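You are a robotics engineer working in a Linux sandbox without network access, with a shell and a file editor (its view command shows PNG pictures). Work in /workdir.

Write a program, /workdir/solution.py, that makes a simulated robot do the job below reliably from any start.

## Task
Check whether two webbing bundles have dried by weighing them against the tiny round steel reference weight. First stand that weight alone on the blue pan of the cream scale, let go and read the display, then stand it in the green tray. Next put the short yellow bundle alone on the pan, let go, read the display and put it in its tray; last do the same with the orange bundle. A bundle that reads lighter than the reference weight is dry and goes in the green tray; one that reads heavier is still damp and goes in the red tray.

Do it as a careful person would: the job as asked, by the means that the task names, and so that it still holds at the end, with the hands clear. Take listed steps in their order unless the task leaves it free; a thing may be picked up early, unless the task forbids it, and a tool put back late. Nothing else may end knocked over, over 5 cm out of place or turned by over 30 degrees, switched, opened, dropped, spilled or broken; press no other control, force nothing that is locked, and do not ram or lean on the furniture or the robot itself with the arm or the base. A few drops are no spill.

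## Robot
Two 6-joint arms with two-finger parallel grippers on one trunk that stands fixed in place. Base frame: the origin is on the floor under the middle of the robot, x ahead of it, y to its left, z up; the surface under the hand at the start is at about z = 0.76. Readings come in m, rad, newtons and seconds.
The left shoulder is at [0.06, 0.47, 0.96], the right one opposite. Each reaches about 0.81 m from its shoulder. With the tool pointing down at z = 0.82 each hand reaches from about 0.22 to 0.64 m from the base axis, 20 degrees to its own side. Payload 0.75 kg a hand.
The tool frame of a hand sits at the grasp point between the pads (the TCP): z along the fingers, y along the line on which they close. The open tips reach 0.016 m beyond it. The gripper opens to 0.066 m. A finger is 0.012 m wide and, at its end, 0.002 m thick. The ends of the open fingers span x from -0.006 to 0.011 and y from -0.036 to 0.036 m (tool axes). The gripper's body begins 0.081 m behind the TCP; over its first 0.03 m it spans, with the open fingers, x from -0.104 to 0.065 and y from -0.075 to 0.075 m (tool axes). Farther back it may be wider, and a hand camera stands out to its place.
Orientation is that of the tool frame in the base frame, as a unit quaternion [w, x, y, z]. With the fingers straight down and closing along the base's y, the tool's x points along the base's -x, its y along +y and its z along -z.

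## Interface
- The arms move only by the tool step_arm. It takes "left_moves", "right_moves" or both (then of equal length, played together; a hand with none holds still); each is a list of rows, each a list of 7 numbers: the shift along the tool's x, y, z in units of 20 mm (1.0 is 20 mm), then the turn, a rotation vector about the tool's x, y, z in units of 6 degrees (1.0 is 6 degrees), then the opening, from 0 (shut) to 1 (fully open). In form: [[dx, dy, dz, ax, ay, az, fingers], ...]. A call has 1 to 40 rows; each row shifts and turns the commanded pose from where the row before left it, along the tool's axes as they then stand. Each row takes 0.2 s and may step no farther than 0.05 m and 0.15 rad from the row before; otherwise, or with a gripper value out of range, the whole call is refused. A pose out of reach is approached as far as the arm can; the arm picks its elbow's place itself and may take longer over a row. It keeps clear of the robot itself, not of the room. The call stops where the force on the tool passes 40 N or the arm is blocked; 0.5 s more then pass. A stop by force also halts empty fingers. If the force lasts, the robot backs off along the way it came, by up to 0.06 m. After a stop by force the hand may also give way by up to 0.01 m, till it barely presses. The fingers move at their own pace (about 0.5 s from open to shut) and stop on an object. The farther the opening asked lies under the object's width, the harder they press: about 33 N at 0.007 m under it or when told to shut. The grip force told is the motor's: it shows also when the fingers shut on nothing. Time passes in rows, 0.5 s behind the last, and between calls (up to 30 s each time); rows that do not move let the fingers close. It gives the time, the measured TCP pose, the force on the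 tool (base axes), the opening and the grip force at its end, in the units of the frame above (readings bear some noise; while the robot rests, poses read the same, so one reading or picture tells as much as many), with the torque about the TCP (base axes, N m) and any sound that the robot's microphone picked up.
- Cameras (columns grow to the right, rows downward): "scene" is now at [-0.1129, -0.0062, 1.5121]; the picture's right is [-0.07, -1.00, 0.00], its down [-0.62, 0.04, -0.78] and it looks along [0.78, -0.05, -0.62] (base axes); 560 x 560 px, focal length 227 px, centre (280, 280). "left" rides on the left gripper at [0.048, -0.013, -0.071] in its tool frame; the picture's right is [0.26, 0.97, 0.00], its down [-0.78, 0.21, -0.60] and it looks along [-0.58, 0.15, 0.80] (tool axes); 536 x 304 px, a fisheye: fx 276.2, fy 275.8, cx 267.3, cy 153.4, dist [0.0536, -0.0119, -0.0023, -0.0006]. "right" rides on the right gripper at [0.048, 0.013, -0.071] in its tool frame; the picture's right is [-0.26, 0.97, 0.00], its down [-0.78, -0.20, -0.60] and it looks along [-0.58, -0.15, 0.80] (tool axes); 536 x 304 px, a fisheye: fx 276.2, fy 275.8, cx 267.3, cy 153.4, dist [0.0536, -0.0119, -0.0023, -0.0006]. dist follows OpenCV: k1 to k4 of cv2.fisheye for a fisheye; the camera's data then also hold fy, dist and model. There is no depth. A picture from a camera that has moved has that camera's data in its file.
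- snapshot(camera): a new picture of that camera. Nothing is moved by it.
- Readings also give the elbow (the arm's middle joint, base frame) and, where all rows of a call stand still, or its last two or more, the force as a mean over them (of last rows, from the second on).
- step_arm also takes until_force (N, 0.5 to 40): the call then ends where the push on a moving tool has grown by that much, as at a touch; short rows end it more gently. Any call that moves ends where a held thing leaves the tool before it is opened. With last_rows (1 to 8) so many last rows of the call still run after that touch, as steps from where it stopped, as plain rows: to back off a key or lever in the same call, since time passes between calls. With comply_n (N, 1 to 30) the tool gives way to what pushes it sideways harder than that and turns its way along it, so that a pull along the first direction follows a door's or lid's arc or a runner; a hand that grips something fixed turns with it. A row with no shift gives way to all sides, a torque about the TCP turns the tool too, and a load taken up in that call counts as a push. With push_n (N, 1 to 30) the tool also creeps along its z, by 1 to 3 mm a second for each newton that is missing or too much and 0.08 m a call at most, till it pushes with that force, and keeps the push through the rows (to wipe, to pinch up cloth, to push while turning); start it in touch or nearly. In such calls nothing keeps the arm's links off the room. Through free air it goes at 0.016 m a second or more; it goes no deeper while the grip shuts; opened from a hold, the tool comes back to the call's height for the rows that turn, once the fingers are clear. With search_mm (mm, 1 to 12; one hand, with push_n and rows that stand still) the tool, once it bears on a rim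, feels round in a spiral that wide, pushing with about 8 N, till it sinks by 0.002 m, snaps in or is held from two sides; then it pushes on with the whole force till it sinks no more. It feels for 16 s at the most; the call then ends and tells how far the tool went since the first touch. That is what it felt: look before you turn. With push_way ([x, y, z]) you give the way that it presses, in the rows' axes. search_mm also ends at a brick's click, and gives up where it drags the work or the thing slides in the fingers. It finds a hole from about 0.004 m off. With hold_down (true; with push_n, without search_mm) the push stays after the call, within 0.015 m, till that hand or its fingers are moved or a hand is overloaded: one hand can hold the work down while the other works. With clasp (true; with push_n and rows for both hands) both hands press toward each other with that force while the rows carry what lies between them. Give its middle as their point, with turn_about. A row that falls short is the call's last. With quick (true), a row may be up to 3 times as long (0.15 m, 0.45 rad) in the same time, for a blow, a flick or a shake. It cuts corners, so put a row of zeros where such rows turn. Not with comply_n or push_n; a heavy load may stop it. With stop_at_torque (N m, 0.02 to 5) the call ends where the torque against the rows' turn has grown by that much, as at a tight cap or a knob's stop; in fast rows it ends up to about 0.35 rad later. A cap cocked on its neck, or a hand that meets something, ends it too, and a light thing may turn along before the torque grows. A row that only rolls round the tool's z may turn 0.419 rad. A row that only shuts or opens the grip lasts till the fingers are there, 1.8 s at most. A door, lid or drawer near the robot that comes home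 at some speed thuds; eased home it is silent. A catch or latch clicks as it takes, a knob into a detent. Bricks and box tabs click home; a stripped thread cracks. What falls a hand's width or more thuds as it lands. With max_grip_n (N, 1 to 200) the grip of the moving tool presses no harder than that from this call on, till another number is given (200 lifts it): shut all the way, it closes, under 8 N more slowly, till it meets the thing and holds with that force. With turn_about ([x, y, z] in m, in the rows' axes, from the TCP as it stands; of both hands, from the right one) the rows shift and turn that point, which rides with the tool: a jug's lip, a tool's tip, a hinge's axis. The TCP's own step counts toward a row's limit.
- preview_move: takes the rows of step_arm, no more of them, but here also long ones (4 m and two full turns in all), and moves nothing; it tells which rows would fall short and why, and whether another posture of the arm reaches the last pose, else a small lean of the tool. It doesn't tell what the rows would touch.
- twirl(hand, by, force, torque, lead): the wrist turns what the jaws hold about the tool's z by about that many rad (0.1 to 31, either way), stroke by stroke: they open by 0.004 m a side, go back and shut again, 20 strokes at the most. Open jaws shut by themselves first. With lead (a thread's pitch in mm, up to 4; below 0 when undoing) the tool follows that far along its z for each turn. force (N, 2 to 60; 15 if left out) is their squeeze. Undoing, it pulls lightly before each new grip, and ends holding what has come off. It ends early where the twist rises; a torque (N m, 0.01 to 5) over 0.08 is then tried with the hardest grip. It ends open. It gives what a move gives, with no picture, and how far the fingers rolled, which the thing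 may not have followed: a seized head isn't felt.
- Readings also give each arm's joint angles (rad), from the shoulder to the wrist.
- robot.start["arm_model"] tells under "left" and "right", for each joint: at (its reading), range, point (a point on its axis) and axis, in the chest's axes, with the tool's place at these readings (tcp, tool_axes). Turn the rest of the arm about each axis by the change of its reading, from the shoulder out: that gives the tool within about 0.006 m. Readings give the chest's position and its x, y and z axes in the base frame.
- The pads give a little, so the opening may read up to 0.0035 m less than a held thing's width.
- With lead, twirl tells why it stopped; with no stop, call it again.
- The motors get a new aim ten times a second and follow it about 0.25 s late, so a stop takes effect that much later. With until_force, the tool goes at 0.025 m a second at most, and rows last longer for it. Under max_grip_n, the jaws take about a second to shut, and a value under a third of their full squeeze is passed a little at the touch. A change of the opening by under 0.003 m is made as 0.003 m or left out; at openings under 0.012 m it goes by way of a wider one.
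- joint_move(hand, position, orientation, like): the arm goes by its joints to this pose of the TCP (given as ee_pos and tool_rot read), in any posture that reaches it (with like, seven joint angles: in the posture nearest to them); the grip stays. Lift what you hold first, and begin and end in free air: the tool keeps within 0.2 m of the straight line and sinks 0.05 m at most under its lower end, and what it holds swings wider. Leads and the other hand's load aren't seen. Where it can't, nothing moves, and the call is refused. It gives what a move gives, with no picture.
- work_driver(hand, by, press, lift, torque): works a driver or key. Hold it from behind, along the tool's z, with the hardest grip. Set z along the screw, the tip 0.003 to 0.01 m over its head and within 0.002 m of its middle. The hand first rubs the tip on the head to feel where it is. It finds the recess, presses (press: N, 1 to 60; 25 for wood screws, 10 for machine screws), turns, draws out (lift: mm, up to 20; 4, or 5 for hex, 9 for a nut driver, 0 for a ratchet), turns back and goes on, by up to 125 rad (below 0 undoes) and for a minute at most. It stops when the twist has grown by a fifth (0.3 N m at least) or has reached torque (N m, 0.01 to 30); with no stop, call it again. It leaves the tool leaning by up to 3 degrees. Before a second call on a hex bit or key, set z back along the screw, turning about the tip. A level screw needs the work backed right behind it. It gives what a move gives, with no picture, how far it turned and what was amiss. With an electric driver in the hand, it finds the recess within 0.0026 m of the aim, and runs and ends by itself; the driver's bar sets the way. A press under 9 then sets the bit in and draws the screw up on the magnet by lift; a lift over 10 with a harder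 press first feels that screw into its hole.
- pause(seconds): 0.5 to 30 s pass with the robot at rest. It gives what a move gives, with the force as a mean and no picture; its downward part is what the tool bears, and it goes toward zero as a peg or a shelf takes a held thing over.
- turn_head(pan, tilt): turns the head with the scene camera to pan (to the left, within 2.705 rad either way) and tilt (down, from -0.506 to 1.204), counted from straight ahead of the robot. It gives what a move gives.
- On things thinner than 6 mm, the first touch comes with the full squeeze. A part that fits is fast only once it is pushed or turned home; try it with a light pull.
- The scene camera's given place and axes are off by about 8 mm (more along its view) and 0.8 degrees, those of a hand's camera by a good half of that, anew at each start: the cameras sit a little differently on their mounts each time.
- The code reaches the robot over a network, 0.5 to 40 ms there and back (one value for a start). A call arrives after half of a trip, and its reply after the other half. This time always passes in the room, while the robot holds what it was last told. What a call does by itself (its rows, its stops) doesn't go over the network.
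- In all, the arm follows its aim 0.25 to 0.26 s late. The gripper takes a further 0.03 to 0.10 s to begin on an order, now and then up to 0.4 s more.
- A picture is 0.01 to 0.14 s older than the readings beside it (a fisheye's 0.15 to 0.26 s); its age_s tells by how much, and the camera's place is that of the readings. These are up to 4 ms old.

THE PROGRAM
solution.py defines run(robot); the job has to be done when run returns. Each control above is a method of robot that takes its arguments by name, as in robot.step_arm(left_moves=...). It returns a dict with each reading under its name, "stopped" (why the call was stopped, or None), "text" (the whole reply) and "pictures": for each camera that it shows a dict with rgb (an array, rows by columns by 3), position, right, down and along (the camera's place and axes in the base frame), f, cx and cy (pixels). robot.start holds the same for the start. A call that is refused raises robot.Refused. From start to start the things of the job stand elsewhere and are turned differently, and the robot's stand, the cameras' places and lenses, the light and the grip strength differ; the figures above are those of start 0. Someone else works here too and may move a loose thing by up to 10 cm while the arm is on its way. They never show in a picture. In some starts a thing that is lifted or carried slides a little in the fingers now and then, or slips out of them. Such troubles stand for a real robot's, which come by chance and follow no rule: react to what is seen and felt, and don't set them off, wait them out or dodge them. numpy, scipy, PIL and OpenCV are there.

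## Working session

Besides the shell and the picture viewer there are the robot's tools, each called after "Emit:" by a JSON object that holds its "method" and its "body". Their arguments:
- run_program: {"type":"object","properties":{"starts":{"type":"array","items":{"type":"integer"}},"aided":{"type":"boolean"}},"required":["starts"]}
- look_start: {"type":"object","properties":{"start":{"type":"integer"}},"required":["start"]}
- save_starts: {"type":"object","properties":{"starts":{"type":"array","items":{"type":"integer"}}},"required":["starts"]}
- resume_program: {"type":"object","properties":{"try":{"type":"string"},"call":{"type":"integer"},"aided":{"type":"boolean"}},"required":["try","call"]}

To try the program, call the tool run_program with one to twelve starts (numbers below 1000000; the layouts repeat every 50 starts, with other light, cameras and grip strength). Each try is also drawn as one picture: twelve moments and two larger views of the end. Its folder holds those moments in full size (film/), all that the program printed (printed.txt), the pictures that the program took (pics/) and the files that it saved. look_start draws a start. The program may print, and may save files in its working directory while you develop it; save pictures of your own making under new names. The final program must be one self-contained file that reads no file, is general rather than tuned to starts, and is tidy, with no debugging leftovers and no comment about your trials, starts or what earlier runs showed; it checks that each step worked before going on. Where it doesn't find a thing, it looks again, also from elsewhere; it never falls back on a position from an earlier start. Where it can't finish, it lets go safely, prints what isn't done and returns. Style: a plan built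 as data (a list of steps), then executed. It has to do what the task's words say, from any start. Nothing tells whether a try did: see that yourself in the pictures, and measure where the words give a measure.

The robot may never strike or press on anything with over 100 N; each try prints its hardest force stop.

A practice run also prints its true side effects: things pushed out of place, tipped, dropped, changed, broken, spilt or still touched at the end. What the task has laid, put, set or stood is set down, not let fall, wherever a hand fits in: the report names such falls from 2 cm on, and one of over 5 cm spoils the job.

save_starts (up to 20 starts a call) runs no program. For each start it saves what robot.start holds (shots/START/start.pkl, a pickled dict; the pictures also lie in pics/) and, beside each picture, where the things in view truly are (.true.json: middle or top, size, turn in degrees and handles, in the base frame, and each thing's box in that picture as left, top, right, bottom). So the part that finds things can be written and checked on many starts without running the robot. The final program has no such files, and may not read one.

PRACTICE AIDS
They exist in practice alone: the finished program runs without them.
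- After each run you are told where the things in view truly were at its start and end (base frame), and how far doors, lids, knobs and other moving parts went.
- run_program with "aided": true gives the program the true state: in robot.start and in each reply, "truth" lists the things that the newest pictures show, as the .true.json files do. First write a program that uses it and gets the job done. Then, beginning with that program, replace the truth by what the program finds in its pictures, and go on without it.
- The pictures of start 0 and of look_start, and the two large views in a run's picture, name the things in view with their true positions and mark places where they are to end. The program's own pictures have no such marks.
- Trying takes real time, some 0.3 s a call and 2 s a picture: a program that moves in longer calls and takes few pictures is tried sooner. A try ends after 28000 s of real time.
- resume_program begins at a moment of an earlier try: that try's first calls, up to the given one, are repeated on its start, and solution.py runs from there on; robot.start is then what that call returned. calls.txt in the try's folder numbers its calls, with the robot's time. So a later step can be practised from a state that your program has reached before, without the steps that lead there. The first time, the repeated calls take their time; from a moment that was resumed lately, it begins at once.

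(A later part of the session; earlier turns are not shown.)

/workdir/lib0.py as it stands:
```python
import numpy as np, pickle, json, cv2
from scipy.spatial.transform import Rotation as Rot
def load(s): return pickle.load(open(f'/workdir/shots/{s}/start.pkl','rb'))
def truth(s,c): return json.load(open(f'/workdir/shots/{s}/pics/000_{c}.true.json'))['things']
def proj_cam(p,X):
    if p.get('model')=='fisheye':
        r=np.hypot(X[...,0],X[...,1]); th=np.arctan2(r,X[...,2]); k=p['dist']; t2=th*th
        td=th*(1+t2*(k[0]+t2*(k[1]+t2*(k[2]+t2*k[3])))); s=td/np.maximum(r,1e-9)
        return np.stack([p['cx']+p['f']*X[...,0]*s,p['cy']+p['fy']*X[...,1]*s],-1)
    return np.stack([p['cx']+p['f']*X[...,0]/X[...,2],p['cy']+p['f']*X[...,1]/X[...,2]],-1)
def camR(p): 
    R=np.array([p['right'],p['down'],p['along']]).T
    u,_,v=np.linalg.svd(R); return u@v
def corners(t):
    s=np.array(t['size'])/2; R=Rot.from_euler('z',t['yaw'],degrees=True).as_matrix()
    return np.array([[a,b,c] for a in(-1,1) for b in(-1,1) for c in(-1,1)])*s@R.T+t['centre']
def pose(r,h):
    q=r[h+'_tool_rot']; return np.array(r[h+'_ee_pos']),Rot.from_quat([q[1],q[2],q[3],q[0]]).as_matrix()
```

```bash
cd /workdir && cat src/c_pic.py src/d_belief.py
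```

```text
# ------------------------------------------------------------------ pictures

class Picture:
    """One picture with its lens, and the posture of the arm that took it."""

    def __init__(self, camera, data, joints=None, opening=None):
        self.camera, self.joints, self.opening = camera, joints, opening
        self.rgb = np.ascontiguousarray(data["rgb"], np.uint8)
        axes = Rotation.from_matrix(np.array([data["right"], data["down"], data["along"]]).T).as_matrix()
        self.given_pose = frame(data["position"], axes)
        self.focal = np.array([data["f"], data.get("fy", data["f"])])
        self.centre = np.array([data["cx"], data["cy"]])
        self.bulge = np.r_[np.array(data["dist"])[::-1], 1.0] if data.get("model") == "fisheye" else None
        self.size = np.array(self.rgb.shape[1::-1])

    def project(self, points):
        """Pixels of points in the camera's frame."""
        if self.bulge is None:
            return self.centre + self.focal * points[..., :2] / np.maximum(points[..., 2:], 1e-6)
        radius = np.maximum(np.linalg.norm(points[..., :2], axis=-1, keepdims=True), 1e-9)
        angle = np.minimum(np.arctan2(radius, points[..., 2:]), 1.5)
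        return self.centre + self.focal * points[..., :2] * angle * np.polyval(self.bulge, angle ** 2) / radius

    def rays(self, pixels):
        """Unit directions of pixels in the camera's frame."""
        flat = (pixels - self.centre) / self.focal
        if self.bulge is None:
            return unit(np.c_[flat, np.ones(len(flat))])
        angle = radius = np.linalg.norm(flat, axis=1)
        for _ in range(6):
            angle = radius / np.polyval(self.bulge, angle ** 2)
        return np.c_[unit(flat) * np.sin(angle)[:, None], np.cos(angle)]

    def shows(self, pixels, margin=2):
        return np.all((pixels >= margin) & (pixels <= self.size - 1 - margin), axis=-1)

    @staticmethod
    def sample(image, pixels):
        """Values of an image at a table (rows by columns by 2) of pixels; zero outside."""
        pixels = np.clip(pixels, -9, 9999).astype(np.float32)
        return cv2.remap(image, pixels[..., 0], pixels[..., 1], cv2.INTER_LINEAR)

    @cached_property
    def smooth(self):
        return cv2.GaussianBlur(self.rgb.astype(np.float32), (0, 0), 0.7)

    @cached_property
    def hsv(self):
        return cv2.cvtColor(self.smooth, cv2.COLOR_RGB2HSV) * np.float32([1, 255, 1])

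    def coloured(self, name):
        """Mask of a colour, centred on the hue that its most vivid pixels have in this light."""
        hue, leeway, least_saturation = COLOUR[name]
        off = (self.hsv[..., 0] - hue + 180) % 360 - 180
        strong = (self.hsv[..., 1] > least_saturation) & (self.hsv[..., 2] > 40)
        vividness = cv2.erode(np.ptp(self.smooth, axis=2) * (strong & (np.abs(off) < leeway)), np.ones((3, 3)))
        vivid = vividness > max(0.75 * vividness.max(), 80)
        if vivid.sum() > 20:
            off = off - np.median(off[vivid])
        return cv2.morphologyEx((strong & (np.abs(off) < leeway)).astype(np.uint8), cv2.MORPH_OPEN, np.ones((3, 3)))

    def hull(self, points, margin=0):
        """Mask of the convex hull of points in the camera's frame, grown by a margin in pixels."""
        mask = np.zeros(self.rgb.shape[:2], np.uint8)
        corners = cv2.convexHull(np.round(np.clip(self.project(points), -3000, 3000)).astype(np.int32))
        return cv2.dilate(cv2.fillConvexPoly(mask, corners, 1), np.ones((2 * margin + 1,) * 2)) > 0

    @cached_property
    def _gradients(self):
        """Colour gradients as a doubled-angle vector, their squared size, and the size that grain alone gives."""
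        gx, gy = (cv2.Sobel(self.smooth, cv2.CV_32F, *order) / 8 for order in ((1, 0), (0, 1)))
        xx, yy, xy = (gx * gx).sum(2), (gy * gy).sum(2), (gx * gy).sum(2)
        return np.dstack([xx - yy, 2 * xy]), xx + yy, float(np.sqrt(np.percentile(xx + yy, 30)))

    @property
    def grain(self):
        return max(self._gradients[2], 0.6)

    @cached_property
    def edge_field(self):
        """Direction of the edges as a doubled-angle vector whose length nears 1 on a clear edge."""
        doubled, power, _ = self._gradients
        return doubled / (power + (5 * self.grain) ** 2)[..., None]


class Outline:
    """Sharp edges of a thing, as points with a direction, in the thing's frame."""

    def __init__(self, points, directions):
        self.points, self.directions = points, unit(directions)

    @classmethod
    def of_lines(cls, lines, spacing):
        points, directions = [], []
        for a, b in lines:
            count = max(4, round(np.linalg.norm(b - a) / spacing))
            points += [a + (b - a) * (k + 0.5) / count for k in range(count)]
            directions += [b - a] * count
        return cls(np.array(points), np.array(directions))

    @classmethod
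    def of_polygons(cls, polygons, spacing):
        return cls.of_lines([line for p in polygons for line in zip(p, np.roll(p, 1, axis=0))], spacing)

    @classmethod
    def of_weight(cls, viewer):
        facing = np.arctan2(viewer[1], viewer[0])
        rims = [(radius, height, facing + arc * k) for radius, height, arc in WEIGHT_RIMS
                for k in np.linspace(-0.95, 0.95, 20)]
        radius, height, angle = np.array(rims).T
        return cls(np.c_[radius * np.cos(angle), radius * np.sin(angle), height],
                   np.c_[-np.sin(angle), np.cos(angle), 0 * angle])

    def seen(self, picture, views):
        """Pixels and normals of the edges, for frames of the thing in the camera's frame."""
        pixels = picture.project(placed(views, self.points))
        along = unit(picture.project(placed(views, self.points + 1e-4 * self.directions)) - pixels)
        return pixels, along[..., ::-1] * [-1, 1]

    def match(self, picture, views):
        """For each of many views, how well the picture has these edges: 0 by chance, 1 at best."""
        scores = []
        for batch in np.array_split(views, len(views) // 4000 + 1):
            pixels, normals = self.seen(picture, batch)
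            field, (nx, ny) = picture.sample(picture.edge_field, pixels), np.moveaxis(normals, -1, 0)
            scores.append((field[..., 0] * (nx * nx - ny * ny) + field[..., 1] * 2 * nx * ny).mean(1))
        return np.concatenate(scores)

    def misfit(self, picture, view, reach):
        """Pair the edges with those in the picture; gives their distances in pixels as a function of the view."""
        pixels, normals = self.seen(picture, view)
        offsets = span(reach, 0.2)
        probes = pixels[:, None] + offsets[:, None] * normals[:, None]
        contrast = np.linalg.norm(picture.sample(picture.smooth, probes + normals[:, None])
                                  - picture.sample(picture.smooth, probes - normals[:, None]), axis=-1)
        best = np.argmax(contrast * (1 - 0.3 * (offsets / reach) ** 2), axis=1)
        found = pixels + offsets[best, None] * normals
        clear = ((contrast.max(1) > 7 * picture.grain) & (np.abs(offsets[best]) < reach - 0.1)
                 & picture.shows(pixels, reach + 2))
        points, found, normals = self.points[clear], found[clear], normals[clear]
        return lambda view: ((picture.project(placed(view, points)) - found) * normals).sum(1)


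def outside_box(rays, view, corners):
    """Angles by which rays miss a box with these eight corners; negative for those that meet it."""
    seen = placed(view, corners)
    planes = unit(np.cross(seen[BOX_EDGES[:, 0]], seen[BOX_EDGES[:, 1]]))
    planes = np.vstack([planes, -planes])
    planes = planes[(planes @ seen.T).max(1) < 1e-9]
    return (rays @ planes.T).max(1) if len(planes) else np.ones(len(rays))


def box_corners(length, width, height, inset=0.0):
    """Corners of a box whose underside may be drawn in all round."""
    return np.array([[x * (length / 2 - inset * (1 - z)), y * (width / 2 - inset * (1 - z)), z * height]
                     for x, y, z in product((-1, 1), (-1, 1), (0, 1))])


BOX_EDGES = np.array([(k, k | bit) for k in range(8) for bit in (1, 2, 4) if not k & bit])
CORNERS = {name: box_corners(*shape) for name, shape in SHOWN.items()}
FINGERS = Outline.of_lines([(a * [1, side, 1], b * [1, side, 1]) for side in (1, -1)
                            for a, b in zip(FINGER_OUTLINE, FINGER_OUTLINE[1:])], 0.0025)
PAN = PAN_MIDDLE + np.array([[1, 1, 0], [1, -1, 0], [-1, -1, 0], [-1, 1, 0]]) * np.r_[PAN_HALF, 0]
SCALE_TOP = Outline.of_polygons([PAN, PANEL, DISPLAY], 0.02)
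SCALE_FRONT = Outline.of_polygons([DISPLAY], 0.006)


# ------------------------------------------------------------------ what is known, and how well

class Belief:
    """A Kalman filter over where things stand, how the cameras sit, and how far the joints are off their readings."""

    PARTS = HANDS + ("left camera", "right camera", "scene camera") + tuple(SIZE)
    SLOT = {name: np.arange(6 * k, 6 * k + 6) for k, name in enumerate(PARTS)}
    SETTLED = np.array([0.004, 0.004, 0.0004, 0.004, 0.004, 0.06])
    SHIFTED = np.array([0.05, 0.05, 0.0004, 0.004, 0.004, 0.5])

    def __init__(self):
        self.mean, self.covariance = np.zeros(6 * len(self.PARTS)), np.eye(6 * len(self.PARTS))
        self.base = {}
        self.holder = {}
        for hand in HANDS:
            self.reset(hand, None, [0.012, 0.015, 0.015, 0.03, 0.03, 0.07])
            self.mean[self.SLOT[hand][1]] = 0.02

    def copy(self):
        return copy.deepcopy(self)

    def reset(self, name, pose, spread, holder=None):
        """Forget a part and start anew from a pose; that of a held thing is given in its holder's tool frame."""
        slot = self.SLOT[name]
        self.base[name], self.holder[name], self.mean[slot] = pose, holder, 0
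        self.covariance[slot], self.covariance[:, slot] = 0, 0
        self.loosen(name, spread)

    def loosen(self, name, spread):
        self.covariance[self.SLOT[name], self.SLOT[name]] += np.square(spread)

    def knows(self, name):
        return name in self.base

    def pose(self, name, mean=None):
        return self.base[name] @ nudge((self.mean if mean is None else mean)[self.SLOT[name]])

    def joint_errors(self, hand):
        return self.mean[self.SLOT[hand]]

    def camera(self, picture, mean=None):
        """Frame of the camera that took a picture."""
        mean = self.mean if mean is None else mean
        pose = self.pose(picture.camera + " camera", mean)
        if picture.camera == "scene":
            return pose
        return forward(picture.camera, picture.joints + mean[self.SLOT[picture.camera]]) @ pose

    def _rides_along(self, picture, name):
        return name == "fingers" or self.holder[name] == picture.camera

    def view(self, picture, name, mean=None):
        """Frame of a thing, or of the camera's own fingers, in the camera's frame."""
        pose = np.eye(4) if name == "fingers" else self.pose(name, mean)
        if self._rides_along(picture, name):
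            return inverse(self.pose(picture.camera + " camera", mean)) @ pose
        return inverse(self.camera(picture, mean)) @ pose

    def refined(self, picture, name, misfit, noise, tolerances):
        """The belief that best explains a misfit (pixels, as a function of the view), and what that costs.

        All pixels together count like a dozen independent ones with the given noise; those beyond
        the tolerance, which shrinks from round to round, count for little.
        """
        parts = [picture.camera + " camera"] + [name] * (name != "fingers")
        if picture.camera != "scene" and not self._rides_along(picture, name):
            parts.append(picture.camera)
        slots = np.concatenate([self.SLOT[part] for part in parts])
        gain = self.covariance[:, slots] @ inverse(np.linalg.cholesky(self.covariance[np.ix_(slots, slots)])).T
        z, identity, small = np.zeros(len(slots)), np.eye(len(slots)), 1e-5
        for tolerance in tolerances:
            mean = self.mean + gain @ z
            view = self.view(picture, name, mean)
            errors = misfit(view)
            by_view = np.array([misfit(view @ nudge(small * axis)) - errors for axis in np.eye(6)]).T / small
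            steps = inverse(view) @ [self.view(picture, name, mean + small * column) for column in gain.T] / small
            slopes = by_view @ steps[:, [0, 1, 2, 2, 0, 1], [3, 3, 3, 1, 2, 0]].T
            worth = min(1.0, 12 / max(len(errors), 1)) / noise ** 2
            weights = worth / (1 + (errors / tolerance) ** 2)
            curvature = identity + slopes.T @ (weights[:, None] * slopes)
            z = z - np.linalg.solve(curvature, z + slopes.T @ (weights * errors))
        result = self.copy()
        result.mean = self.mean + gain @ z
        result.covariance = self.covariance - gain @ (identity - inverse(curvature)) @ gain.T
        errors = misfit(result.view(picture, name))
        return result, z @ z + worth * tolerance ** 2 * np.log1p((errors / tolerance) ** 2).sum()

    def on_level(self, picture, pixels, height):
        """Where the rays of pixels meet a level plane; far away for those that do not."""
        camera = self.camera(picture)
        rays = picture.rays(pixels) @ camera[:3, :3].T
        return camera[:3, 3] + rays * ((height - camera[2, 3]) / np.minimum(rays[:, 2], -1e-3))[:, None]

    def support(self, position):
        """What a thing at this position lies on, and the height of that surface."""
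        for name in ("scale",) + TRAYS:
            if self.knows(name):
                local = placed(inverse(self.pose(name)), np.r_[position[:2], TABLE_Z][None])[0]
                if name == "scale" and np.all(np.abs(local - PAN_MIDDLE)[:2] < PAN_HALF):
                    return name, TABLE_Z + PAN_MIDDLE[2]
                if name in TRAYS and np.all(np.abs(local[:2]) < SIZE[name][:2] / 2):
                    return name, TABLE_Z + TRAY_FLOOR
        return "table", TABLE_Z
```

```bash
cd /workdir && cat src/e_see.py; cat cal1.py cal2.py cal3.py
```

```text
# ------------------------------------------------------------------ finding things in pictures
# Each see_... function returns an improved belief, or None if the picture does not show the thing.

WORKSPACE = np.array([[0.24, -0.78], [0.76, 0.62]])


def in_workspace(points):
    return np.all((points[..., :2] > WORKSPACE[0]) & (points[..., :2] < WORKSPACE[1]), axis=-1)


def pixels_of(mask):
    return np.argwhere(mask)[:, ::-1].astype(float)


def behind_fingers(belief, picture):
    """Mask of what a hand camera's own fingers hide."""
    if picture.camera == "scene":
        return np.zeros(picture.rgb.shape[:2], bool)
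    view = belief.view(picture, "fingers")
    left, right = (picture.hull(placed(view, finger_points(picture.opening, side)), 5) for side in (1, -1))
    return left | right


def see_outline(belief, picture, name, outline, first_view, noise):
    """Fit edges, starting from a view that a search has found. Gives the belief, its cost and the share that fits."""
    result, view = belief, first_view
    for reach in (4, 2.5, 2):
        misfit = outline.misfit(picture, view, reach)
        result, cost = belief.refined(picture, name, misfit, noise, (30, 4, 1.5, 0.8))
        view = result.view(picture, name)
    return result, cost, np.sum(np.abs(misfit(view)) < 1.2) / len(outline.points)


def see_fingers(belief, picture):
    """Learn how a hand camera sits from the outline of its open fingers."""
    offsets = grid(span(0.013, 0.0007), span(0.013, 0.0007), span(0.014, 0.002))
    views = shift(*offsets.T) @ belief.view(picture, "fingers")
    best = views[np.argmax(FINGERS.match(picture, views))]
    result, _, share = see_outline(belief, picture, "fingers", FINGERS, best, 0.5)
    return result if share > 0.75 else None


def find_scale(belief, picture):
    """Search the scene picture for the pan, panel and display of the scale."""
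    poses = grid(np.arange(0.42, 0.66, 0.007), span(0.3, 0.007), span(0.24, 0.04))
    poses = shift(poses[:, 0], poses[:, 1], TABLE_Z) @ turn("z", poses[:, 2])
    views = inverse(belief.camera(picture)) @ poses
    best = np.argmax(SCALE_TOP.match(picture, views))
    belief = belief.copy()
    belief.reset("scale", poses[best], Belief.SHIFTED)
    result, _, share = see_outline(belief, picture, "scale", SCALE_TOP, views[best], 0.7)
    return result if share > 0.55 else None


def see_display(belief, picture):
    offsets = grid(span(0.04, 0.002), span(0.04, 0.002), span(0.012, 0.006), span(0.12, 0.03))
    middle = shift(*DISPLAY.mean(0))
    views = belief.view(picture, "scale") @ middle @ shift(*offsets.T[:3]) @ turn("z", offsets[:, 3]) @ inverse(middle)
    best = views[np.argmax(SCALE_FRONT.match(picture, views))]
    result, _, share = see_outline(belief, picture, "scale", SCALE_FRONT, best, 1.5)
    return result if share > 0.6 else None


def rim_rays(picture, patch, hidden, slack):
    """Rays along the outer rim of a patch, without its dents and without where something else cuts it off."""
    rim = np.vstack(cv2.findContours(patch.astype(np.uint8), cv2.RETR_EXTERNAL, cv2.CHAIN_APPROX_NONE)[0])[:, 0]
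    rays = picture.rays(rim)
    facing = rays @ Rotation.align_vectors([rays.mean(0)], [[0, 0, 1]])[0].as_matrix()
    flat = (picture.focal[0] * facing[:, :2] / np.maximum(facing[:, 2:], 0.2)).astype(np.float32)
    hull = cv2.convexHull(flat)
    outer = np.array([cv2.pointPolygonTest(hull, point, True) for point in flat.tolist()]) < slack
    free = cv2.dilate(hidden.astype(np.uint8), np.ones((5, 5)))[rim[:, 1], rim[:, 0]] == 0
    rays = rays[outer & free & picture.shows(rim)]
    return rays[::len(rays) // 200 + 1]


def fit_box(belief, picture, name, patch, hidden):
    """Fit a thing's box to the rim of a coloured patch. Gives the belief, its cost, and whether the patch suits."""
    focal, corners = picture.focal[0], CORNERS[name]
    noise = np.hypot(0.6, 0.001 * focal / np.linalg.norm(belief.view(picture, name)[:3, 3]))
    rays = rim_rays(picture, patch, hidden, 2 * noise)
    if len(rays) < 25:
        return belief, np.inf, False

    def misfit(view):
        return outside_box(rays, view, corners) * focal + 0.3

    result, cost = belief.refined(picture, name, misfit, noise, noise * np.array([30, 12, 6, 3, 2, 1.2, 1, 1]))
    view = result.view(picture, name)
    box = picture.hull(placed(view, box_edges(corners.min(0), corners.max(0)))) & ~hidden
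    stray = np.mean(outside_box(picture.rays(pixels_of(patch)[::3]), view, corners) * focal > 2.5 * noise)
    fitting = np.mean(np.abs(misfit(view)) < 2 * noise)
    return result, cost, stray < 0.05 and fitting > 0.5 and np.sum(patch & box) > 0.4 * box.sum()


def see_box(belief, picture, name, radius=0.16):
    """Find a tray or bundle by its colour: where it is believed to be, or else within a radius of there."""
    hidden = behind_fingers(belief, picture)
    count, labels, stats, centres = cv2.connectedComponentsWithStats(picture.coloured(name) * ~hidden)
    blobs = [k for k in np.argsort(-stats[:, 4]) if k > 0 and stats[k, 4] >= 20]
    known, stays, cost_of_staying = belief.knows(name), None, np.inf
    if known:
        near = picture.hull(placed(belief.view(picture, name), box_edges(*bounds(SIZE[name]))), 12)
        patch = np.isin(labels, [k for k in blobs if near[labels == k].mean() > 0.6])
        if patch.any():
            result, cost, suits = fit_box(belief, picture, name, patch, hidden)
            stays, cost_of_staying = (result, cost) if suits else (None, np.inf)
        if belief.holder[name] or cost_of_staying < 25:
            return stays
    level = belief.pose(name)[2, 3] if known else TABLE_Z
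    places = belief.on_level(picture, centres, level + SIZE[name][2] / 2)
    blobs = [k for k in blobs if in_workspace(places[k])
             and (not known or np.linalg.norm((places[k] - belief.pose(name)[:3, 3])[:2]) < radius + SIZE[name][0] / 3)]
    best, least_cost = stays, cost_of_staying - 15
    for seed in blobs[:3]:
        patch = np.isin(labels, [k for k in blobs if np.linalg.norm(places[k] - places[seed]) < 0.75 * SIZE[name][0]
                                 and stats[k, 4] > 0.05 * stats[seed, 4]])
        for pose in box_guesses(belief, picture, name, patch, level):
            shifted = belief.copy()
            shifted.reset(name, pose, Belief.SHIFTED)
            result, cost, suits = fit_box(shifted, picture, name, patch, hidden)
            if suits and cost < least_cost:
                best, least_cost = result, cost
    return best


def box_guesses(belief, picture, name, patch, level):
    """Rough poses of a box from the rectangle that its patch covers, taken both ways round."""
    spots = belief.on_level(picture, pixels_of(patch), level + SIZE[name][2] / 2)
    middle, _, angle = cv2.minAreaRect(spots[:, :2].astype(np.float32))
    height = TABLE_Z if name in TRAYS else belief.support(np.array(middle))[1]
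    if height != level:
        spots = belief.on_level(picture, pixels_of(patch), height + SIZE[name][2] / 2)
        middle, _, angle = cv2.minAreaRect(spots[:, :2].astype(np.float32))
    return shift(*middle, height) @ turn("z", np.radians([angle, angle + 90]))


def find_crates(belief, picture):
    """Footprints (frame and size) of the blue crates in the scene picture."""
    scale = picture.hull(placed(belief.view(picture, "scale"), box_edges(*bounds(SIZE["scale"]))), 3)
    count, labels = cv2.connectedComponents(picture.coloured("blue") * ~scale)
    crates = []
    for k in range(1, count):
        spots = belief.on_level(picture, pixels_of(labels == k), TABLE_Z)
        spots = spots[in_workspace(spots), :2]
        if len(spots) > 150:
            low, high = np.percentile(spots, [0.5, 99.5], axis=0)
            crates.append((shift(*(low + high) / 2, TABLE_Z), np.r_[high - low, CRATE_HEIGHT]))
    return crates


def weight_spots(belief, picture):
    """Places where the scene picture has a small dark glint on a plain ground, likeliest first."""
    value = picture.smooth.mean(2)
    glint = cv2.morphologyEx(value, cv2.MORPH_BLACKHAT, np.ones((9, 9)))
    glint = cv2.GaussianBlur(glint, (0, 0), 1.2) * (np.ptp(picture.smooth, axis=2) < 45)
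    for name in ("scale",) + TRAYS + BUNDLES:
        if belief.knows(name):
            glint[picture.hull(placed(belief.view(picture, name), box_edges(*bounds(SIZE[name]))), 1)] = 0
    peaks = pixels_of((glint == cv2.dilate(glint, np.ones((7, 7)))) & (glint > 8))
    spots = belief.on_level(picture, peaks, TABLE_Z + 0.03)
    angles = np.linspace(0, 2 * np.pi, 16, endpoint=False)
    around = picture.sample(value, peaks[:, None] + 8 * np.c_[np.cos(angles), np.sin(angles)])
    scores = picture.sample(glint, peaks[None])[0] * np.median(around, axis=1) ** 2
    return [spots[k, :2] for k in np.argsort(-scores) if in_workspace(spots[k])]


def see_weight(belief, picture, radius=0.14):
    """Find the upright weight by the rims of its knob and shoulder, within a radius of where it is believed to be."""
    view, held = belief.view(picture, "weight"), belief.holder["weight"]
    outline = Outline.of_weight(inverse(view)[:3, 3])
    pixel = np.linalg.norm(view[:3, 3]) / picture.focal[0]
    for reach in (0.008,) if held else (0.02, radius):
        offsets = grid(span(reach, 2 * pixel), span(reach, 2 * pixel), [0.0])
        scores = outline.match(picture, view @ shift(*offsets.T))
        rough = offsets[np.argsort(-scores)[:40], None] + grid(span(pixel, pixel), span(pixel, pixel), [0.0])
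        toward = unit(inverse(view)[:3, 3])
        offsets = (rough.reshape(-1, 1, 3) + span(0.015, 0.005)[:, None] * toward).reshape(-1, 3)
        scores = outline.match(picture, view @ shift(*offsets.T))
        best = offsets[np.argmax(scores)]
        found = view @ shift(*best)
        exact = Outline.of_weight(inverse(found)[:3, 3])
        result, cost, share = see_outline(belief, picture, "weight", exact, found, 0.8)
        if not held and (cost > 25 or share < 0.5):
            shifted = belief.copy()
            shifted.reset("weight", belief.pose("weight") @ shift(*best[:2]), Belief.SHIFTED)
            result, cost, share = see_outline(shifted, picture, "weight", exact, found, 0.8)
        DEBUG.append((reach, round(float(scores.max()), 2), round(float(cost), 1), share))
        if scores.max() > 0.4 and share >= 0.5:
            return result
    return None


DEBUG = []
# scale geometry from scene pictures, with the camera corrected through the true trays
from main import *
import main
from lib0 import load,truth,pose
import pickle
np.set_printoptions(suppress=True,precision=4,linewidth=200)
def scene_belief(d,T):
    p=Picture('scene',d); b=Belief(); b.reset('scene camera',p.given_pose,[.006,.006,.012,.012,.012,.012])
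    for n,tn in (('green','green pass tray'),('red','red reject tray')):
        t=[t for t in T if t['name']==tn][0]['top']; b.reset(n,shift(t[0],t[1],.76),[1e-4]*6)
        r=see_box(b,p,n); print(n,r is not None); b=r or b
    t=[t for t in T if t['name']=='counting scale pan'][0]['top']; b.reset('scale',shift(t[0]-.055,t[1],.76),[1e-4]*6)
    return b,p
if __name__=='__main__':
  ims=[]
  for s in [2,3]:
    D=pickle.load(open(f'runs/007_start{s}/log.pkl','rb')); e=[e for e in D['log'] if e['kind']=='snap'][0]
    b,p=scene_belief(e['pic'],D['start']['truth']); print(b.mean[b.SLOT['scene camera']])
    V=b.view(p,'scale'); N=np.array([-0.48,0,0.877]); U=np.array([0.877,0,0.48]); O=np.array([0.383-.525,0,0.829-.76])
    u,y=np.meshgrid(np.arange(.08,-.08,-.0004),np.arange(.18,-.18,-.0004),indexing='ij')
    im=p.sample(p.rgb,p.project(placed(V,O+u[...,None]*U+y[...,None]*[0,1,0])))
    im[::25,::5]=255; im[::5,::25]=255; ims.append(im)
    u,y=np.meshgrid(np.arange(.22,-.12,-.0008),np.arange(.36,-.36,-.0008),indexing='ij')
    im=p.sample(p.rgb,p.project(placed(V,np.dstack([u,y,0*u+.104]))))
    im[::25,::5]=255; im[::5,::25]=255; ims.append(im)
    print(find_crates(b,p), weight_spots(b,p)[:3])
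  cv2.imwrite('v/m.png',np.hstack([np.vstack(ims[:2]),np.vstack(ims[2:])])[...,::-1])
from main import *
import main
from lib0 import load,truth,pose
import pickle
from dev import find
np.set_printoptions(suppress=True,precision=4,linewidth=200)
def mkpic(e):
    if e['cam']=='scene': return Picture('scene',e['pic'])
    h=e['cam']; return Picture(h,e['pic'],joints_for(h,frame(*pose(e['r'],h))),e['r'][h+'_opening'])
def base(D):
    b=Belief(); st=D['start']; T=st['truth']
    b.reset('scene camera',Picture('scene',st['pictures']['scene']).given_pose,[.006,.006,.012,.012,.012,.012])
    for h in HANDS: b.reset(h+' camera',inverse(frame(*pose(st,h)))@Picture(h,st['pictures'][h]).given_pose,[.004,.004,.005,.006,.006,.006])
    for n,tn in (('green','green pass tray'),('red','red reject tray')):
        t=find(T,tn)['top']; b.reset(n,shift(t[0],t[1],.76),[3e-4]*6)
    t=find(T,'counting scale pan')['top']; b.reset('scale',shift(t[0]-.055,t[1],.76),[3e-4]*6)
    for n,L in (('yellow',.154),('orange',.19)):
        t=find(T,'webbing bundle',L); b.reset(n,shift(*t['centre'][:2],.76)@turn('z',np.radians(t['yaw'])),[3e-4]*5+[.006])
    t=find(T,'check weight'); b.reset('weight',shift(*t['centre'][:2],.76),[3e-4]*6)
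    for h in HANDS:
        for e in D['log']:
            if e['kind']=='snap' and e['cam']==h and e['h']==h and e['r'][h+'_opening']>.065:
                r=see_fingers(b,mkpic(e)); print(h,e['tag'],None if r is None else r.mean[r.SLOT[h+' camera']]*1000)
                if r: b=r; break
    return b
def draw(b,p,names,im=None,z=2):
    im=cv2.resize(p.rgb,None,fx=z,fy=z,interpolation=cv2.INTER_CUBIC)
    for n in names:
        if n!='fingers' and not b.knows(n): continue
        V=b.view(p,n)
        if n=='fingers': P=FINGERS.points
        elif n=='weight': P=Outline.of_weight(inverse(V)[:3,3]).points
        elif n=='scale': P=np.vstack([SCALE_TOP.points,SCALE_FRONT.points])
        else: C=CORNERS[n]; P=np.vstack([np.linspace(C[i],C[j],25) for i,j in BOX_EDGES])
        for u,v in p.project(placed(V,P)):
            if abs(u)<2000 and abs(v)<2000: cv2.circle(im,(int((u+.5)*z),int((v+.5)*z)),1,(255,0,255),-1)
    return im
def mont(ims,n,f='v/m.png'):
    ims=list(ims)
    while len(ims)%n: ims.append(ims[0]*0)
    cv2.imwrite(f,np.vstack([np.hstack(ims[i:i+n]) for i in range(0,len(ims),n)])[...,::-1])
if __name__=='__main__':
  import time
  D=pickle.load(open('runs/007_start3/log.pkl','rb')); b0=base(D); ims=[]
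  for e in D['log']:
    if e['kind']=='snap' and e['tag'] in('w0','w1','w2','y0','y1','y2'):
        p=mkpic(e); b=b0; t=time.time()
        for n in ('green','yellow'):
            r=see_box(b,p,n); print(e['tag'],n,r is not None,end=' '); b=r or b
        print(time.time()-t)
        if e['tag'][0]=='w': r=see_weight(b,p); print(DEBUG); DEBUG.clear(); b=r or b
        ims.append(draw(b,p,['green','yellow','weight','fingers']))
  mont(ims,2)
from cal2 import *
from scipy.optimize import least_squares
from scipy.sparse import lil_matrix
def rim_of(b,p,n,m=14):
    hidden=behind_fingers(b,p)
    count,labels,stats,_=cv2.connectedComponentsWithStats(p.coloured(n)*~hidden)
    near=p.hull(placed(b.view(p,n),box_edges(*bounds(SIZE[n]))),m)
    patch=np.isin(labels,[k for k in range(1,count) if stats[k,4]>60 and near[labels==k].mean()>.6])
    if not patch.any(): return None
    r=rim_rays(p,patch,hidden,2.5)
    return r if len(r)>25 else None
obs=[]
for run in ['007_start2','007_start3','006_start1']:
    D=pickle.load(open(f'runs/{run}/log.pkl','rb')); b0=base(D)
    for e in D['log']:
        if e['kind']=='snap' and e['cam']!='scene' and (e['tag'] in('tray','o0','o1') or e['tag'] in('w0','w1','w2') and run!='007_start2'):
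            p=mkpic(e); tray='green' if p.camera=='right' else 'red'; b=see_box(b0,p,tray)
            if b is None: continue
            o=dict(p=p,cam=b.camera(p),b=b,rims={})
            for n in (tray,'yellow' if tray=='green' else 'orange'):
                r=rim_of(b,p,n)
                if r is not None: o['rims'][n]=r
            if e['tag'][0]=='w':
                bw=b0.copy(); r=see_weight(bw,p)
                if r: o['w']=r
            obs.append(o)
print(len(obs),[list(o['rims'])+['w']*('w' in o) for o in obs])
sh0=np.array([.151,.032,.023,0,.188,.051,.027,0,.236,.256,.06,0,.236,.256,.06,0, 0,0,0,0])
def corners(n,s):
    k=['yellow','orange','green','red'].index(n)
    return box_corners(*s[4*k:4*k+4])+(np.r_[s[16+2*k:18+2*k],0] if k<2 else 0)
def res1(o,x,s):
    C=inverse(o['cam']@nudge(x)); out=[x/[.02,.02,.02,.1,.1,.1]]
    for n,r in o['rims'].items(): out.append(outside_box(r,C@o['b'].pose(n),corners(n,s))*276+.3)
    if 'w' in o:
        if 'wf' not in o: V=o['w'].view(o['p'],'weight'); o['wf']=Outline.of_weight(inverse(V)[:3,3]).misfit(o['p'],V,2)
        out.append(o['wf'](C@o['b'].pose('weight')))
    return np.concatenate(out)
n=len(obs); x=np.r_[sh0,np.zeros(6*n)]; K=len(sh0)
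res=lambda x: np.concatenate([res1(o,x[K+6*i:K+6+6*i],x[:K]) for i,o in enumerate(obs)]+[(x[[10,14]]-.06)/.00001])
L=[len(res1(o,np.zeros(6),sh0)) for o in obs]; S=lil_matrix((sum(L)+2,len(x))); S[:,:K]=1; a=0
for i,l in enumerate(L): S[a:a+l,K+6*i:K+6+6*i]=1; a+=l
from scipy.optimize._numdiff import approx_derivative
for sc in [4,2,2,1,1,1]+[.7]*14:
    r=res(x); J=approx_derivative(res,x,method='2-point',abs_step=1e-6,sparsity=S.tocsr()).toarray(); w=1/(1+(r/sc)**2)
    x=x-np.linalg.solve(J.T@(w[:,None]*J)+1e1*np.eye(len(x)),J.T@(w*r))
print(x[:K].reshape(-1,4)*1000,np.median(np.abs(r)))
ims=[]
for nme in ['green','red','yellow','orange']: CORNERS[nme]=corners(nme,x[:K])
for i,o in enumerate(obs):
    b=o['b']; p=o['p']; b.mean[b.SLOT[p.camera]]=joints_for(p.camera,o['cam']@nudge(x[K+6*i:K+6+6*i])@inverse(b.pose(p.camera+' camera')))-p.joints
    print(p.camera[0],np.round(p.joints,1),np.round(b.joint_errors(p.camera)*1000))
    if 'w' in o or i%9==3: ims.append(draw(b,p,list(o['rims'])+['weight']))
mont(ims[-6:],2)
pickle.dump([(o['b'],o['p']) for o in obs],open('v/obs.pkl','wb'))
ims=[]
for i in [1,7,19,31,37,48]:
    o=obs[i]; p=o['p']; C=inverse(o['cam']@nudge(x[K+6*i:K+6+6*i])); im=cv2.resize(p.rgb,None,fx=2,fy=2)
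    for nme,r in o['rims'].items():
        e=outside_box(r,C@o['b'].pose(nme),corners(nme,x[:K]))*276+.3
        for (u,v),k in zip(p.project(r),e):
            col=(255,255,255) if abs(k)<.7 else (255,0,255) if k>2 else (255,160,255) if k>0 else (0,0,0) if k<-2 else (0,255,255)
            cv2.circle(im,(int(2*u+1),int(2*v+1)),3,col,-1)
    ims.append(im)
mont(ims,2)
```

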